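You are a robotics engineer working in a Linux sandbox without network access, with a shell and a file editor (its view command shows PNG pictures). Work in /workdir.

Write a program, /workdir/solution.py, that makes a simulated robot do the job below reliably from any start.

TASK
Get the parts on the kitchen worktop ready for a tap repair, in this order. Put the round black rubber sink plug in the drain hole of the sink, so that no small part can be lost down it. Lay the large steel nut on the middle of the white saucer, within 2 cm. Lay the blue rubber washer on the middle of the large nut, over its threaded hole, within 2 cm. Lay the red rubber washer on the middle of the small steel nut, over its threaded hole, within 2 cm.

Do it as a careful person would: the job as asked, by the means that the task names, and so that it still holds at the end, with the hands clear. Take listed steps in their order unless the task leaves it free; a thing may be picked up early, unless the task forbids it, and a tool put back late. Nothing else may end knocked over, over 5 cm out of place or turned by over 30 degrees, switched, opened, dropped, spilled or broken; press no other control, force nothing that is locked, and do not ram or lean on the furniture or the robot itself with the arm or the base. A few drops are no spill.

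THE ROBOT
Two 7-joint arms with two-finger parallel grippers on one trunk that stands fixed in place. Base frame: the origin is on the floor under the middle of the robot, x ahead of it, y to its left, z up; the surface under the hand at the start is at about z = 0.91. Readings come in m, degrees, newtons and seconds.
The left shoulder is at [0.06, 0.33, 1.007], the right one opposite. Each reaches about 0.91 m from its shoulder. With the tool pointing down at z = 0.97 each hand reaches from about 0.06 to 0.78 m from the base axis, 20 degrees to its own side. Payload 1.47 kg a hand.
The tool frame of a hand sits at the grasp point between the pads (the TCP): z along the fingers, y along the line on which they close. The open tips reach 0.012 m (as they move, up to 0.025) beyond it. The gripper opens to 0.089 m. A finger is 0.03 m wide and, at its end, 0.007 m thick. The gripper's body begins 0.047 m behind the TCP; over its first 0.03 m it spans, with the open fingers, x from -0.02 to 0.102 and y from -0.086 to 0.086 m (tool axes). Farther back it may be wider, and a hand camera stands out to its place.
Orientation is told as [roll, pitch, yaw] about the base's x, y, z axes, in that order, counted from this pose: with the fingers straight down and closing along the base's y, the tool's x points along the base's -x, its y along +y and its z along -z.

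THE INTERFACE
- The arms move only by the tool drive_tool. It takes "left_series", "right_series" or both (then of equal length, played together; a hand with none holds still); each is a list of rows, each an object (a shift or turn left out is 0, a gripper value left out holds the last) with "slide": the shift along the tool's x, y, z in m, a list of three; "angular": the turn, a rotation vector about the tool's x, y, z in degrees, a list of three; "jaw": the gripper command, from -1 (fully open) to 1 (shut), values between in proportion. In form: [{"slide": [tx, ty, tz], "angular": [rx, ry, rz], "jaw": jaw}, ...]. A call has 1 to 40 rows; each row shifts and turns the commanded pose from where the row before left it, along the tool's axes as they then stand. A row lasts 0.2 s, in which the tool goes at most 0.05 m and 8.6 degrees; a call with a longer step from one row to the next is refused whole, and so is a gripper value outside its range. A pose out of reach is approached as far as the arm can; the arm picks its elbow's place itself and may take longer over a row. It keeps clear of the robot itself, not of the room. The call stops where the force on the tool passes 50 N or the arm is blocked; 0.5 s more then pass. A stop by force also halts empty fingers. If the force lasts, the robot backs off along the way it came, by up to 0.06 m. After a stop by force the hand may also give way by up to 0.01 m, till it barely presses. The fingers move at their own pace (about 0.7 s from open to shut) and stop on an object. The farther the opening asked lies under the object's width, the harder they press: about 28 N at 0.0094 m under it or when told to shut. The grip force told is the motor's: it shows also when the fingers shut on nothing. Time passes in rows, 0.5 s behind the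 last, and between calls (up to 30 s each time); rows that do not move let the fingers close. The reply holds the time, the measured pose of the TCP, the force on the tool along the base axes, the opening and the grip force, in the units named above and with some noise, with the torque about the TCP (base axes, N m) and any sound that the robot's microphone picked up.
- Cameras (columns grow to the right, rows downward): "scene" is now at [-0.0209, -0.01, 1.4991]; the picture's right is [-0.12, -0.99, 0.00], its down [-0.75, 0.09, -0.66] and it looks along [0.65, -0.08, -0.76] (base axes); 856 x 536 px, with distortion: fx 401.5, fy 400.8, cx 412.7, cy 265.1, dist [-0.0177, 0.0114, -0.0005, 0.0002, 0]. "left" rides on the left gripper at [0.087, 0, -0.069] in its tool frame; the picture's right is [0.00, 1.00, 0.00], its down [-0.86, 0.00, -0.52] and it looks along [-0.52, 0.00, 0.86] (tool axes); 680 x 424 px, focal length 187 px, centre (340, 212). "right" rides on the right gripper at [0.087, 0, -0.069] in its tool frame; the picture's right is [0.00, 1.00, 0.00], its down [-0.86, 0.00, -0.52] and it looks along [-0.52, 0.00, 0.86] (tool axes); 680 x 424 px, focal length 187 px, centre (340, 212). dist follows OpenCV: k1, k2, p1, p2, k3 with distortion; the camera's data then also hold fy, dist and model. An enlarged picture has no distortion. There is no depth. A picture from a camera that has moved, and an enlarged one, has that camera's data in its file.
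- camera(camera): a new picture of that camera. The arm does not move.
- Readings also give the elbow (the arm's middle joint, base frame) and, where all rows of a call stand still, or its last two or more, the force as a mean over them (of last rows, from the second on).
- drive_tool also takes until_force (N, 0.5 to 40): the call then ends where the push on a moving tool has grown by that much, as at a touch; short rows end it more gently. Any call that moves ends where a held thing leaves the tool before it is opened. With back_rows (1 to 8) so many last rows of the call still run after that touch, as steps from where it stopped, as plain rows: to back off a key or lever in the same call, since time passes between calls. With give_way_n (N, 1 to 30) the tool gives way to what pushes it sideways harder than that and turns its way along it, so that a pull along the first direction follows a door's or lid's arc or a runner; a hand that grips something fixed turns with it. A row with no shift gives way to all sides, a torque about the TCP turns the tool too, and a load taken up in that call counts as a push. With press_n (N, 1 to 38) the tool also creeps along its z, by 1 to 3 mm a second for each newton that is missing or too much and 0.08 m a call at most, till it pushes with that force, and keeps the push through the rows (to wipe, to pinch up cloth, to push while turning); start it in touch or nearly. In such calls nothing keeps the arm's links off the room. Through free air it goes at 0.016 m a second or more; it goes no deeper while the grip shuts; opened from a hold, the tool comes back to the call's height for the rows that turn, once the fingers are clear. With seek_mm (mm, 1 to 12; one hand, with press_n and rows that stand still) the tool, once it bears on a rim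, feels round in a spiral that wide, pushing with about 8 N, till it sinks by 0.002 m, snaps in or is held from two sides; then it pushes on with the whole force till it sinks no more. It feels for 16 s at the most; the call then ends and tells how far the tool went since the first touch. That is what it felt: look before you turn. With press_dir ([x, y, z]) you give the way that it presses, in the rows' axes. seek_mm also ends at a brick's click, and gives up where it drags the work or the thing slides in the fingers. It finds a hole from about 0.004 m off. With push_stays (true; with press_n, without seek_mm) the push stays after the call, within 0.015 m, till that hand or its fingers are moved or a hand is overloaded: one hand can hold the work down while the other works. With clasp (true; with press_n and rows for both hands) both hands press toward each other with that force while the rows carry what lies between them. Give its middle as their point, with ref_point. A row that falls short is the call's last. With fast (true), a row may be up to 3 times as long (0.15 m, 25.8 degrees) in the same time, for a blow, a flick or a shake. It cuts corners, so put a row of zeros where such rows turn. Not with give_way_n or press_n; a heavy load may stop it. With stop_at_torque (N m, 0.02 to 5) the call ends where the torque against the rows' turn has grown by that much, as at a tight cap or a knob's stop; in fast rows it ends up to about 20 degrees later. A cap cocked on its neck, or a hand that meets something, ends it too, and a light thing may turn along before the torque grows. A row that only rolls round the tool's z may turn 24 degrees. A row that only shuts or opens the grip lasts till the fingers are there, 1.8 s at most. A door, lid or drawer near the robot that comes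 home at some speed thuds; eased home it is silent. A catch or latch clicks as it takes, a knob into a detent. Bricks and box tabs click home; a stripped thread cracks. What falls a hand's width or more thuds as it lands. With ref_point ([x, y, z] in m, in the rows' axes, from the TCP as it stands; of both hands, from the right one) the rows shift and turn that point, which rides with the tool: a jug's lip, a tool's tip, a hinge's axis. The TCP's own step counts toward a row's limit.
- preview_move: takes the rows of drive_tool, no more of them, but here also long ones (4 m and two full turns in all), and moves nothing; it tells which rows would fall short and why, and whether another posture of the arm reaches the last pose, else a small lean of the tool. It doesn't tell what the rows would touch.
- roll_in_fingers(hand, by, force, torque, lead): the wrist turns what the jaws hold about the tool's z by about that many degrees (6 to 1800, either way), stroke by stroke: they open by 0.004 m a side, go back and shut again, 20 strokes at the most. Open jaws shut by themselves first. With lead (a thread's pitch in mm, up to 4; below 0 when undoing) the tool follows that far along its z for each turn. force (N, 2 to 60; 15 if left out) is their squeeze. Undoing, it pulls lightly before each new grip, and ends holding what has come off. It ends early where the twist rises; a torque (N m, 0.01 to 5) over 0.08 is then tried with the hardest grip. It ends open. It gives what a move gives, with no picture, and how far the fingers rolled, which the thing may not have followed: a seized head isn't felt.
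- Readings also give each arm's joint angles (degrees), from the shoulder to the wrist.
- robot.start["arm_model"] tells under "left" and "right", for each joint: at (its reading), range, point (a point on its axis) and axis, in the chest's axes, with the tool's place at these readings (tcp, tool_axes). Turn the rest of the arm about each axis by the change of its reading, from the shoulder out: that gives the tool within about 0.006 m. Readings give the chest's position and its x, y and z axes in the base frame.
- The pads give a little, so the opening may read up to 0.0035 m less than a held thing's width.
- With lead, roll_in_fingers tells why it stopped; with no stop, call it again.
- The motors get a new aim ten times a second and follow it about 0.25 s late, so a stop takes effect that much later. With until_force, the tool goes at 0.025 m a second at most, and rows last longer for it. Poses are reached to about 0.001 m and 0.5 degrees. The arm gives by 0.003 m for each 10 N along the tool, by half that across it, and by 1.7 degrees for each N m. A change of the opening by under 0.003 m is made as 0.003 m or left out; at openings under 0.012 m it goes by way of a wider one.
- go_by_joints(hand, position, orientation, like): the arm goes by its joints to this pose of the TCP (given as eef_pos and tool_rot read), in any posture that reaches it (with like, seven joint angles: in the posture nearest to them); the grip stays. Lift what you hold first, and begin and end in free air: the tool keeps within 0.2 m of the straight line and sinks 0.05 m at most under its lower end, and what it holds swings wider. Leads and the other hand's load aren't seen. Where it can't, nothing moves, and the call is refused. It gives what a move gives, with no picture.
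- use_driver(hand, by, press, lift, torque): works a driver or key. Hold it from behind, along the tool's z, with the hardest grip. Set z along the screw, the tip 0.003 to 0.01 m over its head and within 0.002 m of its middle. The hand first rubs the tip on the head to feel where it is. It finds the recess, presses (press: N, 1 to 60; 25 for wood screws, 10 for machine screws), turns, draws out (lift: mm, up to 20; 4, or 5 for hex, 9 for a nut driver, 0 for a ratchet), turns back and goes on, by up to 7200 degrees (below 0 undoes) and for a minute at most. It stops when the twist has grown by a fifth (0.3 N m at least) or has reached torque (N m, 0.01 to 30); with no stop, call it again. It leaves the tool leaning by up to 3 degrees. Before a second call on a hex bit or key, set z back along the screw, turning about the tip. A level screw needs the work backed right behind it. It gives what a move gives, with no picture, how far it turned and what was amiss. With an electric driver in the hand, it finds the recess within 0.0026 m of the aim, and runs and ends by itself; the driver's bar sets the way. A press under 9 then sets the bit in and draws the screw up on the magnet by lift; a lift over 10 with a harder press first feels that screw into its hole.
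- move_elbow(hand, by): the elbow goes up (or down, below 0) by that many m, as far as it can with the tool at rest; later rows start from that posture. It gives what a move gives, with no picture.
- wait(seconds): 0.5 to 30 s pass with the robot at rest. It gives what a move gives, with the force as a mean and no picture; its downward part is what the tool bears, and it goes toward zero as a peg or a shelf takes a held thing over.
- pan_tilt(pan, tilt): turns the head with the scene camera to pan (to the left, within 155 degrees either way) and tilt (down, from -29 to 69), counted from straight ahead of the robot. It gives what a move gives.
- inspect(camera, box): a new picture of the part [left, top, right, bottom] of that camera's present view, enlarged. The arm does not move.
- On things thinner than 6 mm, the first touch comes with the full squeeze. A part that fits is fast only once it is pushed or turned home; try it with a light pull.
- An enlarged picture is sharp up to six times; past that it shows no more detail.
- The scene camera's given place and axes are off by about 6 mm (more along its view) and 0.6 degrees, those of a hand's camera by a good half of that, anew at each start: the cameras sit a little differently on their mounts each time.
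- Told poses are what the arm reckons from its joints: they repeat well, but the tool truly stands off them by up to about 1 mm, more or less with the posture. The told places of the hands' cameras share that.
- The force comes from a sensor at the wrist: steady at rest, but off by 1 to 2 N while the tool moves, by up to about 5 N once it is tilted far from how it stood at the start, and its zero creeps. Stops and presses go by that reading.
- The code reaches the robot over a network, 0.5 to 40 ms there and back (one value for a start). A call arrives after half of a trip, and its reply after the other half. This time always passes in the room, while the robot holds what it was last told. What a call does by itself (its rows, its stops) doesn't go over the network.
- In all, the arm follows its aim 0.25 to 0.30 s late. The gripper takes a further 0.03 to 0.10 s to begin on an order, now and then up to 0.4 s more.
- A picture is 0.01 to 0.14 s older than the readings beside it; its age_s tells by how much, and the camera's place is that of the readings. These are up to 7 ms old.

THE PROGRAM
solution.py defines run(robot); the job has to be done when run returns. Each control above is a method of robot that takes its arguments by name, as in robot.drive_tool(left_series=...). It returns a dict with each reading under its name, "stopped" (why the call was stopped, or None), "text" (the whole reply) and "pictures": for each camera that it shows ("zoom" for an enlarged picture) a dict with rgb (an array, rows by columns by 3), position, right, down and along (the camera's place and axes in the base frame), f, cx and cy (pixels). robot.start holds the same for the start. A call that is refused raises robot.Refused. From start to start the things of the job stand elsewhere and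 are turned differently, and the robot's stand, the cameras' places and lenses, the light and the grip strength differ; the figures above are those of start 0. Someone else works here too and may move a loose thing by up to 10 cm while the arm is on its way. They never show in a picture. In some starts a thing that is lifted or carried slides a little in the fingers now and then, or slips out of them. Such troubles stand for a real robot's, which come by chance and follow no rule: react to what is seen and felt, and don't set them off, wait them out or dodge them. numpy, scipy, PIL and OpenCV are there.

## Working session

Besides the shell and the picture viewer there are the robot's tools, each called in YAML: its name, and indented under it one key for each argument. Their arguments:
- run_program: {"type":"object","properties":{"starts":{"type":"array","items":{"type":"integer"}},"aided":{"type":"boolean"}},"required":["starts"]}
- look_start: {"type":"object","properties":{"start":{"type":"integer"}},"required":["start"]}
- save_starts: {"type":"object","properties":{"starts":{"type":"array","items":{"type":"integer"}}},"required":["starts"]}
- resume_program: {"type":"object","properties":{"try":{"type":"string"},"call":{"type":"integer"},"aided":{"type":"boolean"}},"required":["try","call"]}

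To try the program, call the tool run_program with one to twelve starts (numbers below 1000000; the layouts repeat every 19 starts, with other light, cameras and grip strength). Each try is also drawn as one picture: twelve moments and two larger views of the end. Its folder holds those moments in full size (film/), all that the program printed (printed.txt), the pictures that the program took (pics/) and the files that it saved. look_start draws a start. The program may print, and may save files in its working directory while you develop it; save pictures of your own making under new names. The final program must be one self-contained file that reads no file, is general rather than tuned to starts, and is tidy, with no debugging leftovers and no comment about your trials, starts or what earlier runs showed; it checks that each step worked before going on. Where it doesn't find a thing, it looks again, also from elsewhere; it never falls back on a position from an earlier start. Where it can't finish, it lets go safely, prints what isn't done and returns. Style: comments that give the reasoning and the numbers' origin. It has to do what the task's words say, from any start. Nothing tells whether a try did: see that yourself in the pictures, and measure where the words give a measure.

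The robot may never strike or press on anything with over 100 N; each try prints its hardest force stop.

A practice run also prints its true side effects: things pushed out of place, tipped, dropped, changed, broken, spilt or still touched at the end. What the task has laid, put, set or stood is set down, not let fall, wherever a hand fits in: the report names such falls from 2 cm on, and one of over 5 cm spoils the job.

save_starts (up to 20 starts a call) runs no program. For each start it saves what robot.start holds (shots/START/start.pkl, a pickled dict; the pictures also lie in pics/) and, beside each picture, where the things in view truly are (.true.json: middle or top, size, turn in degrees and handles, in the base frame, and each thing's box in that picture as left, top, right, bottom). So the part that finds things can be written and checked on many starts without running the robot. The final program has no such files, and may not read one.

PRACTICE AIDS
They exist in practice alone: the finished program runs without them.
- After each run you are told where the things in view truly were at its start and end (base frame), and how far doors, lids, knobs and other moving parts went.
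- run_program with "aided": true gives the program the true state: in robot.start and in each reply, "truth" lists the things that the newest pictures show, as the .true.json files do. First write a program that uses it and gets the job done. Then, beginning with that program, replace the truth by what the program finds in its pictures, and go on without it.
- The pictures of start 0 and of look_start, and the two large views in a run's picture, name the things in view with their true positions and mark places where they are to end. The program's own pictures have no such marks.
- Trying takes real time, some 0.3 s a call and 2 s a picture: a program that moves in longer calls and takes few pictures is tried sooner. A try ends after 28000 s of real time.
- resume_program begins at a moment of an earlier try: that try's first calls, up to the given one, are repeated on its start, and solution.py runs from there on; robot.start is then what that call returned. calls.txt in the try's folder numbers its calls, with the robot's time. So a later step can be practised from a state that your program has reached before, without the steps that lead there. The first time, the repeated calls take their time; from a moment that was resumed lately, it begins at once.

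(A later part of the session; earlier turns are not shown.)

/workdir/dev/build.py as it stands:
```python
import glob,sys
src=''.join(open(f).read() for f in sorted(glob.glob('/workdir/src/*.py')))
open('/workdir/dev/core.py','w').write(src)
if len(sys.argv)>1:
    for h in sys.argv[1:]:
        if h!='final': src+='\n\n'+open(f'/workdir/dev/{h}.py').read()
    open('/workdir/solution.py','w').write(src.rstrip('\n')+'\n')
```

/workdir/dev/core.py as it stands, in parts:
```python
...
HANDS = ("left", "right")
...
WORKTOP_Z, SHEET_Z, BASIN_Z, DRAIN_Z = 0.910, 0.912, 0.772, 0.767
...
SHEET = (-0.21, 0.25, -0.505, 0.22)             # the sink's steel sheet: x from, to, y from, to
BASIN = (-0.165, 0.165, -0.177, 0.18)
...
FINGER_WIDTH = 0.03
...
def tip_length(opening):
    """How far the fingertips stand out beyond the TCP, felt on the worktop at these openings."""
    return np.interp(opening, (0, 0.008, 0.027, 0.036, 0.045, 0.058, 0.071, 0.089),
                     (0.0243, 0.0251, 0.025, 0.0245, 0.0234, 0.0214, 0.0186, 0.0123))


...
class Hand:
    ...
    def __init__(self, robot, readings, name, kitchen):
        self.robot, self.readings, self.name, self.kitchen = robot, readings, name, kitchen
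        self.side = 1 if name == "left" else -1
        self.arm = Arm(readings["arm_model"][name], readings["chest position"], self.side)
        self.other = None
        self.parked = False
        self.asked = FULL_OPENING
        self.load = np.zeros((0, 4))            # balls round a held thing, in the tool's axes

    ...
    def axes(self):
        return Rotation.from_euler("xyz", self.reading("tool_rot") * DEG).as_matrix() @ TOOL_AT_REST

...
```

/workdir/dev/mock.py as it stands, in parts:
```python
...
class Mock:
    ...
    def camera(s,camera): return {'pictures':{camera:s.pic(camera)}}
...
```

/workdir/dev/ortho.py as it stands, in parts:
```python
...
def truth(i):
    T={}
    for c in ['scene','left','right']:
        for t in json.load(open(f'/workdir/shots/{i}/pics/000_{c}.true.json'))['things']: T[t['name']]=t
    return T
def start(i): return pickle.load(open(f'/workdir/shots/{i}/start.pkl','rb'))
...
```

View /workdir/dev/t.png

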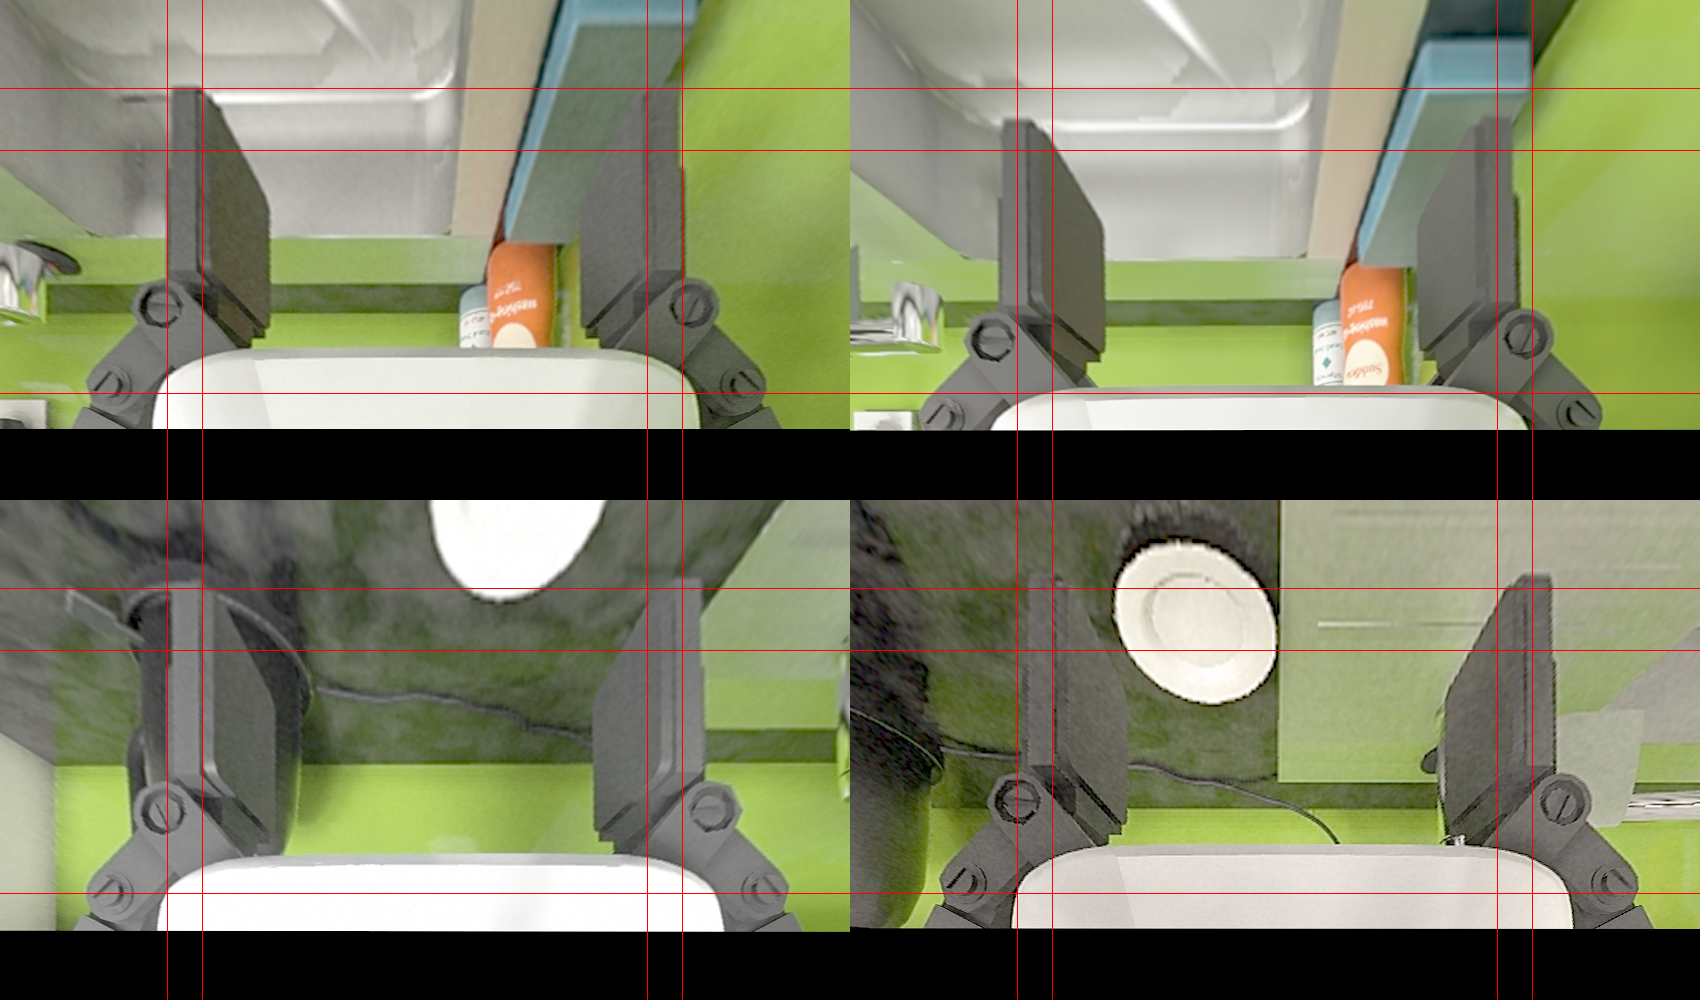

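```bash
cd /workdir; cat > src/50_vision.py <<'E'
# --------------------------------------------------------------------------------------------------
# Seeing. Steel mirrors its surroundings and the worktop glares, so brightness says little. Things
# are found by their outlines instead: by how well the edges in a picture run along them.
# --------------------------------------------------------------------------------------------------

def project(picture, points):
    """Columns and rows at which a picture shows points; far outside it for those behind the camera."""
    offset = points - np.array(picture["position"])
    depth = np.maximum(offset @ picture["along"], 1e-6)
    x, y = (np.clip(offset @ picture[axis] / depth, -9, 9) for axis in ("right", "down"))
    k1, k2, p1, p2, k3 = picture.get("dist", np.zeros(5))
    r2 = np.minimum(x * x + y * y, 2)
    radial = 1 + r2 * (k1 + r2 * (k2 + r2 * k3))
    x, y = (x * radial + 2 * p1 * x * y + p2 * (r2 + 2 * x * x),
            y * radial + 2 * p2 * x * y + p1 * (r2 + 2 * y * y))
    return picture["cx"] + picture["f"] * x, picture["cy"] + picture.get("fy", picture["f"]) * y


def edge_field(image, seen=True):
    """Edges as complex numbers: twice the angle of the colour gradient, so that light on dark
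    equals dark on light, and a length that nears 1 where the gradient stands out of the grain."""
    image = cv2.GaussianBlur(np.sqrt(image.astype(np.float32) + 4), (0, 0), 0.8)
    gradient = cv2.Sobel(image, -1, 1, 0) + 1j * cv2.Sobel(image, -1, 0, 1)
    energy = (np.abs(gradient) ** 2).sum(2)
    seen = np.broadcast_to(seen, energy.shape)
    grain = 6 * np.median(energy[seen]) if seen.any() else 0
    # Weighing against the strongest edge close by keeps the ridge of a strong edge narrow.
    return seen * (gradient ** 2).sum(2) / (0.8 * energy + 0.2 * cv2.dilate(energy, np.ones((5, 5))) + grain + 0.1)


def camera_error(picture, position, axes, opening):
    """How far a hand's camera sits from its told place, in the tool's axes, and how well that fits.

    The fingers are in every picture at a known place, so the camera is shifted till their edges
    lie on the edges seen. What its tilt adds is nearly the same for a thing just past the fingers.
    """
    half, tip, inner = FINGER_WIDTH / 2, tip_length(opening), opening / 2
    outer = inner + 0.0058
    outline = np.array([(half, outer, tip - 0.016), (half, outer, tip), (half, inner, tip),
                        (-half, inner, tip), (-half, inner, tip - 0.036)])
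    starts, ends = (np.vstack([part, part * (1, -1, 1)]) for part in (outline[:-1], outline[1:]))
    share = np.linspace(0.1, 0.9, 9)[:, None, None]
    points = position + (starts + share * (ends - starts)) @ axes.T
    u, v = project(picture, position + np.array([starts, ends]) @ axes.T)
    across = -np.exp(2j * np.arctan2(v[1] - v[0], u[1] - u[0]))
    edges = edge_field(picture["rgb"])
    error = np.zeros(3)
    for step, count in ((0.0007, 14), (0.0002, 5)):
        steps = np.arange(-count, count + 1) * step
        errors = error + np.stack(np.meshgrid(steps, steps, steps), -1).reshape(-1, 3)
        u, v = project(picture, points - (errors @ axes.T)[:, None, None])
        fits = (ndimage.map_coordinates(edges, (v, u), order=1) / across).real.mean((1, 2))
        error = errors[fits.argmax()]
    return error, fits.max()


class Plan:
    """A picture laid flat on a level square: rows run along x, columns along y."""

    def __init__(self, picture, middle, reach, cell):
        self.middle, self.cell, self.count = middle, cell, int(np.ceil(reach / cell))
        steps = np.arange(-self.count, self.count + 1) * cell
        points = middle + np.stack(np.meshgrid(steps, steps, [0], indexing="ij"), -1)[:, :, 0]
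        u, v = project(picture, points)
        image = picture["rgb"]
        pixels = cell * picture["f"] / np.linalg.norm(middle - picture["position"])
        if pixels > 1.3:
            image = cv2.GaussianBlur(image, (0, 0), 0.4 * pixels)
        self.image = cv2.remap(image.astype(np.float32), u.astype(np.float32), v.astype(np.float32),
                               cv2.INTER_LINEAR, borderMode=cv2.BORDER_REPLICATE)
        self.seen = (u > 3) & (u < image.shape[1] - 4) & (v > 3) & (v < image.shape[0] - 4)
        self.edges = edge_field(self.image, self.seen)

    def fit(self, polygons):
        """For every cell, the length of these outlines (corners in x, y), put there, that edges bear out."""
        half = int(max(np.abs(corners).max() for corners in polygons) / self.cell) + 2
        stencil = np.zeros((2 * half + 1, 2 * half + 1), complex)
        for corners in polygons:
            for a, b in zip(corners, corners[1:]):
                length = np.linalg.norm(b - a)
                count = int(2 * length / self.cell) + 1
                cells = half + (a + (np.arange(count)[:, None] + 0.5) / count * (b - a)) / self.cell
                across = -np.exp(2j * np.arctan2(*(b - a))) * length / count
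                low = np.floor(cells).astype(int)
                for corner in np.ndindex(2, 2):
                    np.add.at(stencil, tuple((low + corner).T), across * np.abs(1 - (cells - low) - corner).prod(1))
        return sum(cv2.filter2D(part(self.edges).astype(np.float32), -1, part(stencil), borderType=cv2.BORDER_CONSTANT)
                   for part in (np.real, np.imag))

    def peak(self, scores, reach):
        """The place of the best score within reach of the middle, to a fraction of a cell, and that score."""
        offsets = np.abs(np.arange(-self.count, self.count + 1)) * self.cell
        inside = np.maximum.outer(offsets, offsets) <= reach
        row, column = np.unravel_index(np.where(inside, scores, -np.inf).argmax(), scores.shape)
        around = scores[row - 1:row + 2, column - 1:column + 2]
        fraction = ndimage.center_of_mass(np.maximum(around - around.mean(), 1e-9))
        cell = np.array([row, column]) + fraction - 1 - self.count
        return self.middle + np.append(cell * self.cell, 0), scores[row, column]


def rectangle(x0, x1, y0, y1):
    return np.array([(x0, y0), (x1, y0), (x1, y1), (x0, y1), (x0, y0)])


def spot_sink(pictures, around, reach, cell):
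    """The drain's x and y, from the outlines of the sheet and the basin, and the length borne out."""
    plans = [Plan(picture, np.append(around, SHEET_Z), reach + 0.52, cell) for picture in pictures]
    place, length = plans[0].peak(sum(plan.fit([rectangle(*SHEET), rectangle(*BASIN)]) for plan in plans), reach)
    return place[:2], length


E
python3 dev/build.py; cat > dev/x.py <<'E'
import sys,time; sys.path.insert(0,'/workdir/dev')
from core import *
import ortho,lib0
np.set_printoptions(suppress=True,linewidth=200)
E=[]
for i in range(19):
    s=ortho.start(i);o=np.array(ortho.truth(i)['sink outlet']['top'])[:2];line=f'{i:2d}';pics=[s['pictures']['scene']]
    for h in HANDS:
        pic=dict(s['pictures'][h]);R=lib0.rot(s[h+'_tool_rot']);t=time.time()
        e,f=camera_error(pic,np.array(s[h+'_eef_pos']),R,s[h+'_width']);E.append(e)
        p0,l0=spot_sink([pic],o,0.02,0.0015)
        pic['position']=np.array(pic['position'])+R@e;pics.append(pic)
        p1,l1=spot_sink([pic],o,0.02,0.0015)
        line+=f' | {(e*1000).round(1)} {f:.2f} raw {((p0-o)*1000).round(1)} cal {((p1-o)*1000).round(1)} {l1:.2f}'
    p,l=spot_sink(pics,np.array([0.55,0.3]),0.9,0.006);ps,ls=spot_sink(pics[:1],np.array([0.55,0.3]),0.9,0.006)
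    print(line,'| all',((p-o)*1000).round(),round(l,2),'scene',((ps-o)*1000).round(),round(ls,2))
print(np.mean(E,0),np.std(E,0))
E
time python3 dev/x.py
```

```text
 0 | [ 0.2 -2.1  1.2] 0.62 raw [1.1 2.6] cal [ 0.6 -0.5] 1.61 | [-5.4  0.2  4.7] 0.47 raw [-7.6  1.3] cal [-3.6 -2.6] 1.04 | all [-4. -4.] 4.77 scene [ -8. -10.] 1.95
 1 | [1.  3.3 2. ] 0.56 raw [ 1.3 -6.1] cal [-0.1  1. ] 1.74 | [-2.1 -3.   1.9] 0.48 raw [-2.1  0. ] cal [-0.6 -4. ] 1.14 | all [-1. -1.] 5.81 scene [1. 2.] 2.39
 2 | [-0.4 -0.2 -0.5] 0.60 raw [ 2.1 -2.1] cal [ 2.4 -2.1] 1.32 | [-1.2  1.9  2.4] 0.53 raw [-1.  -1.1] cal [-0.4 -0.3] 1.69 | all [-1.  0.] 5.41 scene [2. 2.] 2.25
 3 | [ 0.4 -0.2  3.4] 0.52 raw [ 2.1 -0. ] cal [1.3 0.6] 1.17 | [-1.3 -2.4 -0.3] 0.51 raw [-3.6 -3.4] cal [-2.3 -5.5] 0.75 | all [-14.  -0.] 3.5 scene [-16.   4.] 2.21
 4 | [ 0.3 -2.4  1.4] 0.62 raw [-2.8  0. ] cal [ -3.4 -12.7] 1.48 | [ 3.4  2.5 -2.5] 0.57 raw [ 3.7 -7.9] cal [ 0.3 -4. ] 0.69 | all [-5. -2.] 4.54 scene [-7.  2.] 1.9
 5 | [-1.6 -1.1 -3.3] 0.58 raw [-2.2 -5.4] cal [ 0.5 -4.6] 1.77 | [-3.   2.1  3.5] 0.46 raw [ 0.7 -3.9] cal [ 2.7 -4.5] 1.22 | all [-2. -5.] 4.62 scene [41.  2.] 1.32
 6 | [-5.1 -0.9  0.9] 0.59 raw [-2.8 -1.1] cal [ 2.2 -2.3] 1.47 | [-4.   0.7  2.8] 0.57 raw [-5.1 -1.1] cal [-1.5 -2.9] 0.90 | all [-3. -4.] 4.04 scene [ -7. -15.] 1.71
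 7 | [-0.5  3.5  6.3] 0.62 raw [ 2.3 -5.5] cal [ 2.3 -3.7] 1.58 | [-3.3  2.8  2.4] 0.39 raw [-0.5 -4. ] cal [ 2.3 -3.7] 0.88 | all [-1. -3.] 4.99 scene [-5. -2.] 2.17
 8 | [ 3.3  1.2 -1.9] 0.71 raw [  1.5 -12.3] cal [-1.4 -1.8] 1.49 | [-5.6 -1.6  9.3] 0.46 raw [-2.7  3.5] cal [-10.3  -8.8] 0.72 | all [ -4. -10.] 3.98 scene [ -5. -16.] 1.86
 9 | [-3.   3.   3.3] 0.53 raw [-2.2 -7.8] cal [-0.8 -5.2] 1.64 | [1.3 2.3 0.5] 0.52 raw [-1.5 -7. ] cal [-2.7 -5.1] 0.62 | all [-7. -4.] 5.04 scene [-10.  -1.] 2.27
10 | [-3.7 -2.1  4.1] 0.62 raw [-1.8  2.7] cal [ 2.3 -1. ] 1.49 | [ 1.1 -1.6 -3.2] 0.60 raw [ 0.7 -5.3] cal [-0.  -5.4] 0.71 | all [1. 7.] 4.3 scene [ 4. 12.] 2.22
11 | [-3.5 -0.9 -0.5] 0.72 raw [0.1 0.1] cal [ 3.8 -0.4] 1.64 | [-1.6  0.7  1.9] 0.50 raw [-3.6 -5.4] cal [-2.2 -5.7] 0.72 | all [5. 5.] 3.62 scene [11. 15.] 2.38
12 | [ 3.2  1.9 -3.4] 0.62 raw [  2.1 -15.5] cal [-0.1 -6.2] 1.48 | [-6.8 -1.2  9.6] 0.49 raw [-1.5  4.4] cal [ 2.8 -1.7] 1.22 | all [ 4. -5.] 4.08 scene [ 16. -10.] 2.3
13 | [-5.7  3.7  3.9] 0.58 raw [-5.  -4.8] cal [-2.  -0.9] 1.24 | [ 5.6  0.  -7.3] 0.53 raw [ 0.8 -4.8] cal [-1.5 -3.4] 1.61 | all [-3.  0.] 5.75 scene [-3.  4.] 2.34
14 | [ 0.5 -4.4 -2.1] 0.53 raw [-0.2 -0.2] cal [-0.2 -0.4] 1.92 | [-4.7  2.4  8.7] 0.41 raw [-0.6 -0.4] cal [ 1.8 -5.9] 0.55 | all [-6. -4.] 3.85 scene [-12. -15.] 1.69
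15 | [-2.8 -1.6  2.8] 0.63 raw [-2.3  0.9] cal [-0.4 -0.5] 1.13 | [-6.8 -1.6  7.7] 0.51 raw [-3.8  6.8] cal [-7.5 -3.6] 0.60 | all [ 3. -3.] 3.97 scene [ 8. -2.] 2.18
16 | [-0.5  4.  -0.6] 0.49 raw [-1.8 -5. ] cal [-0.6 -0.4] 1.86 | [-6.4  0.3  8.3] 0.46 raw [0.1 1.7] cal [-2.3 -0.1] 1.38 | all [1. 0.] 5.7 scene [ 4. -1.] 2.18
17 | [ 1.9  0.  -2.1] 0.64 raw [ 4.4 -3.5] cal [ 2.4 -2.6] 1.45 | [-2.3 -0.5  0.2] 0.43 raw [ 0.4 -4.8] cal [ 2.5 -5.3] 0.56 | all [ 1. -3.] 4.22 scene [ 1. -3.] 1.61
18 | [-0.7 -3.  -2.1] 0.42 raw [-0.7  2.5] cal [-0.2 -1.4] 1.26 | [-6.1 -2.1  6.6] 0.43 raw [-4.5  4.6] cal [-11.1  -7.4] 0.56 | all [-2. -3.] 2.53 scene [ -96. -331.] 0.87
[-0.00173421  0.00009474  0.00184211] [0.00310918 0.00216284 0.003902  ]
real	0m19.555s
user	0m17.635s
sys	0m2.251s
```

```bash
cd /workdir && ls -la . src dev runs && cat src/00_head.py src/10_room.py
```

```text
.:
total 88
drwxr-xr-x  8 agent agent  4096 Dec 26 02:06 .
drwxr-xr-x 22 root  root   4096 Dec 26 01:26 ..
drwxr-xr-x  2 agent agent  4096 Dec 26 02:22 dev
drwxr-xr-x  2 agent agent  4096 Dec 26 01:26 pics
drwxr-xr-x 11 agent agent  4096 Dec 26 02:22 runs
drwxr-xr-x 21 agent agent  4096 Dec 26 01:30 shots
-rw-r--r--  1 agent agent 52947 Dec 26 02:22 solution.py
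drwxr-xr-x  2 agent agent  4096 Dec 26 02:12 src
drwxr-xr-x  3 agent agent  4096 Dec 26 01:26 start0

dev:
total 14600
drwxr-xr-x 2 agent agent    4096 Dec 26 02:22 .
drwxr-xr-x 8 agent agent    4096 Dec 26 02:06 ..
-rw-r--r-- 1 agent agent     320 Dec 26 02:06 build.py
-rw-r--r-- 1 agent agent     513 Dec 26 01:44 caps.py
-rw-r--r-- 1 agent agent    1662 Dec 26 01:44 carve.py
-rw-r--r-- 1 agent agent   56014 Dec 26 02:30 core.py
-rw-r--r-- 1 agent agent       3 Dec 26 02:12 extra.json
-rw-r--r-- 1 agent agent     879 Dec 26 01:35 kin.py
-rw-r--r-- 1 agent agent    4793 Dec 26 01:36 lib0.py
-rw-r--r-- 1 agent agent    1066 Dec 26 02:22 log.py
-rw-r--r-- 1 agent agent 2322285 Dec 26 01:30 m0.png
-rw-r--r-- 1 agent agent 2470826 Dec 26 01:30 m1.png
-rw-r--r-- 1 agent agent 2298862 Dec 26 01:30 m2.png
-rw-r--r-- 1 agent agent 2469475 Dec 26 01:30 m3.png
-rw-r--r-- 1 agent agent 1859389 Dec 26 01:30 m4.png
-rw-r--r-- 1 agent agent    5740 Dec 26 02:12 mock.py
-rw-r--r-- 1 agent agent     405 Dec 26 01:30 mont.py
-rw-r--r-- 1 agent agent   11711 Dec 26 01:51 moves.pkl
-rw-r--r-- 1 agent agent 1577924 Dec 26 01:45 occ.pkl
-rw-r--r-- 1 agent agent    1979 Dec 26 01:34 ortho.py
-rw-r--r-- 1 agent agent    1007 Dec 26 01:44 showocc.py
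-rw-r--r-- 1 agent agent 1782674 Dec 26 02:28 t.png
-rw-r--r-- 1 agent agent    1650 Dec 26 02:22 t_drag.py
-rw-r--r-- 1 agent agent     778 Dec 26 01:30 tab.py
-rw-r--r-- 1 agent agent     964 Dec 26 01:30 tab2.py
-rw-r--r-- 1 agent agent     449 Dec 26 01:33 tile.py
-rw-r--r-- 1 agent agent    2155 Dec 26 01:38 tri.py
-rw-r--r-- 1 agent agent     981 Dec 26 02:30 x.py

runs:
total 44
drwxr-xr-x 11 agent agent 4096 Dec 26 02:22 .
drwxr-xr-x  8 agent agent 4096 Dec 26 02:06 ..
drwxr-xr-x  4 agent agent 4096 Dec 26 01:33 002_start0
drwxr-xr-x  4 agent agent 4096 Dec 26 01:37 003_start4
drwxr-xr-x  4 agent agent 4096 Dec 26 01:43 004_start4
drwxr-xr-x  4 agent agent 4096 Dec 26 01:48 005_start14
drwxr-xr-x  4 agent agent 4096 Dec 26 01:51 006_start14
drwxr-xr-x  4 agent agent 4096 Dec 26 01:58 007_start6
drwxr-xr-x  4 agent agent 4096 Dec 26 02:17 008_start14
drwxr-xr-x  4 agent agent 4096 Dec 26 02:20 009_start14
drwxr-xr-x  4 agent agent 4096 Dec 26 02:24 010_start5

src:
total 80
drwxr-xr-x 2 agent agent  4096 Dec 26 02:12 .
drwxr-xr-x 8 agent agent  4096 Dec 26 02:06 ..
-rw-r--r-- 1 agent agent  1189 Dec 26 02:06 00_head.py
-rw-r--r-- 1 agent agent  5534 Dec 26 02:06 10_room.py
-rw-r--r-- 1 agent agent 13409 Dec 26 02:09 20_arm.py
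-rw-r--r-- 1 agent agent  6605 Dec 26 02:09 30_hand.py
-rw-r--r-- 1 agent agent  4265 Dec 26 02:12 40_things.py
-rw-r--r-- 1 agent agent  6511 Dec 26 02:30 50_vision.py
-rw-r--r-- 1 agent agent 18501 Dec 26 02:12 60_job.py
"""Get the parts on the kitchen worktop ready for a tap repair.

The sink plug goes in the drain, the large nut on the saucer, the blue washer on the large nut and
the red washer on the small nut, in this order.

The head camera finds the sink, which places a model of the fitted kitchen. Every move is planned
against that model. A loose thing is looked for with the head and the hand cameras, and looked at
again from just above it before the fingers go down, since someone may have moved it. Heights are
felt, not trusted. A step counts as done only when a picture shows the thing in its place.

Lengths are in metres and angles in radians. A pose is [x, y, z, heading, tilt] of the TCP: the
fingers always close along a level line, the hand's camera is on the side that the heading points
to, and a positive tilt swings the fingertips that way.
"""
from dataclasses import dataclass

import cv2
import numpy as np
from scipy import ndimage
from scipy.spatial.distance import cdist
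from scipy.spatial.transform import Rotation

HANDS = ("left", "right")
UP = np.array([0.0, 0.0, 1.0])
DEG = np.pi / 180


class Setback(Exception):
    """A step did not work; the message says why."""


# --------------------------------------------------------------------------------------------------
# The kitchen. Sizes were triangulated from pictures; x and y count from the middle of the drain,
# z from the floor. The robot stands square to the worktop, so only the drain's place is unknown.
# --------------------------------------------------------------------------------------------------

WORKTOP_Z, SHEET_Z, BASIN_Z, DRAIN_Z = 0.910, 0.912, 0.772, 0.767
FRONT_EDGE, BACK_WALL = -0.295, 0.31
SHEET = (-0.21, 0.25, -0.505, 0.22)             # the sink's steel sheet: x from, to, y from, to
BASIN = (-0.165, 0.165, -0.177, 0.18)

FIXTURE_BOXES = (                               # lowest corner, highest corner
    ((BACK_WALL, -3, 0), (3, 3, 3)),
    ((-3, 0.285, 0), (3, 3, 3)),                # left wall
    ((-0.85, 0.225, 0.6), (-0.42, 3, 1.45)),    # towels on it
    ((-0.34, -3, 0), (3, -1.31, 3)),            # tall cupboard with its handles
    ((-0.09, -3, 1.38), (3, 3, 3)),             # wall cupboards with their handles
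    ((-0.34, -3, 0), (-0.29, 3, 0.87)),         # handles under the worktop
    ((0.296, -0.468, 1.03), (3, -0.378, 1.12)),  # socket
    ((-0.017, 0.226, 0), (0.131, 3, 0.942)),    # sponge
)
FIXTURE_RODS = (                                # radius, corners of the middle line
    (0.023, (0.124, -0.319, 0.9), (0.124, -0.319, 1.062)),                          # tap
    (0.013, (0.135, -0.319, 1.062), (0.03, -0.319, 1.072)),                         # lever
    (0.014, (0.115, -0.3, 1.016), (0.024, -0.098, 1.051), (0.024, -0.1, 1.035)),    # spout
    (0.014, (0.106, -0.277, 1.02), (0.106, -0.277, 0.955), (0.091, -0.248, 0.955),  # cloth on it
     (0.091, -0.248, 1.025), (0.077, -0.219, 1.03), (0.077, -0.219, 0.955),
     (0.062, -0.19, 0.955), (0.062, -0.19, 1.035)),
    (0.02, (0.28, -0.423, 1.075), (0.3, -0.423, 1.075)),                            # mains plug
    (0.007, (0.27, -0.423, 1.075), (0.245, -0.423, 1.066), (0.228, -0.424, 1.035),  # its cord
     (0.238, -0.43, 0.975), (0.255, -0.47, 0.925), (0.245, -0.56, 0.915), (0.165, -0.895, 0.915)),
    (0.088, (0.135, -0.98, 0.9), (0.135, -0.98, 1.09)),                             # kettle
    (0.03, (0.159, -1.094, 0.95), (0.159, -1.094, 1.14)),                           # its handle
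    (0.02, (0.055, -1.052, 0.948), (0.1, -1.01, 0.948)),                            # its switch
    (0.036, (0.19, 0.255, 0.9), (0.19, 0.255, 1.15)),                               # two bottles
    (0.03, (0.273, 0.229, 0.9), (0.273, 0.229, 1.12)),
)


def inset(xy, rectangle):
    """How far points lie inside a rectangle (negative outside)."""
    x0, x1, y0, y1 = rectangle
    x, y = xy[..., 0], xy[..., 1]
    return np.minimum(np.minimum(x - x0, x1 - x), np.minimum(y - y0, y1 - y))


def from_box(points, low, high):
    beyond = np.maximum(low - points, points - high)
    return np.linalg.norm(np.maximum(beyond, 0), axis=-1) + np.minimum(beyond.max(-1), 0)


def from_line(points, a, b):
    along = np.subtract(b, a)
    share = np.clip((points - a) @ along / (along @ along), 0, 1)
    return np.linalg.norm(points - a - share[..., None] * along, axis=-1)


class Field:
    """A distance function tabulated on a grid, so that whole paths are quickly checked."""

    def __init__(self, distance, low, high, cell):
        self.low, self.cell = np.array(low), cell
        axes = [np.arange(a, b + cell, cell) for a, b in zip(low, high)]
        grid = np.stack(np.meshgrid(*axes, indexing="ij"), -1)
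        self.table = distance(grid.reshape(-1, 3)).reshape(grid.shape[:3]).astype(np.float32)

    def __call__(self, points):
        index = np.moveaxis((points - self.low) / self.cell, -1, 0)
        return ndimage.map_coordinates(self.table, index, order=1, mode="nearest")


class Kitchen:
    """Distances from points in the base frame to the furniture."""

    def __init__(self, drain_xy):
        self.origin = np.array([*drain_xy, 0.0])
        self.field = Field(self.tabulate, (-0.9, -1.4, 0.72), (0.34, 0.32, 1.5), 0.0125)

    @staticmethod
    def tabulate(points):
        distance = np.min([from_box(points, *box) for box in FIXTURE_BOXES], axis=0)
        for radius, *corners in FIXTURE_RODS:
            for a, b in zip(corners, corners[1:]):
                distance = np.minimum(distance, from_line(points, a, b) - radius)
        return distance

    def from_fixtures(self, points):
        return self.field(points - self.origin)

    def from_counter(self, points):
        """Distance to the worktop and to the walls and floor of the basin."""
        local = points - self.origin
        aside = np.maximum(inset(local, BASIN), FRONT_EDGE - local[..., 0])
        above = local[..., 2] - SHEET_Z
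        rim = np.where((aside > 0) & (above > 0), np.hypot(aside, above), np.maximum(aside, above))
        return np.minimum(rim, local[..., 2] - DRAIN_Z)

    def surface(self, xy):
        """Height of what a loose thing at xy stands on."""
        local = xy[:2] - self.origin[:2]
        if inset(local, BASIN) > 0:
            return DRAIN_Z if np.hypot(*local) < 0.03 else BASIN_Z
        return SHEET_Z if inset(local, SHEET) > 0 else WORKTOP_Z

    def in_sight(self, eyes, point):
        """For each eye, whether no furniture lies between it and the point."""
        share = np.linspace(0.02, 1, 60)[:, None]
        rays = point + 0.005 * UP + share * (eyes[..., None, :] - point)
        return np.minimum(self.from_fixtures(rays) - 0.008, self.from_counter(rays)).min(-1) > 0
```

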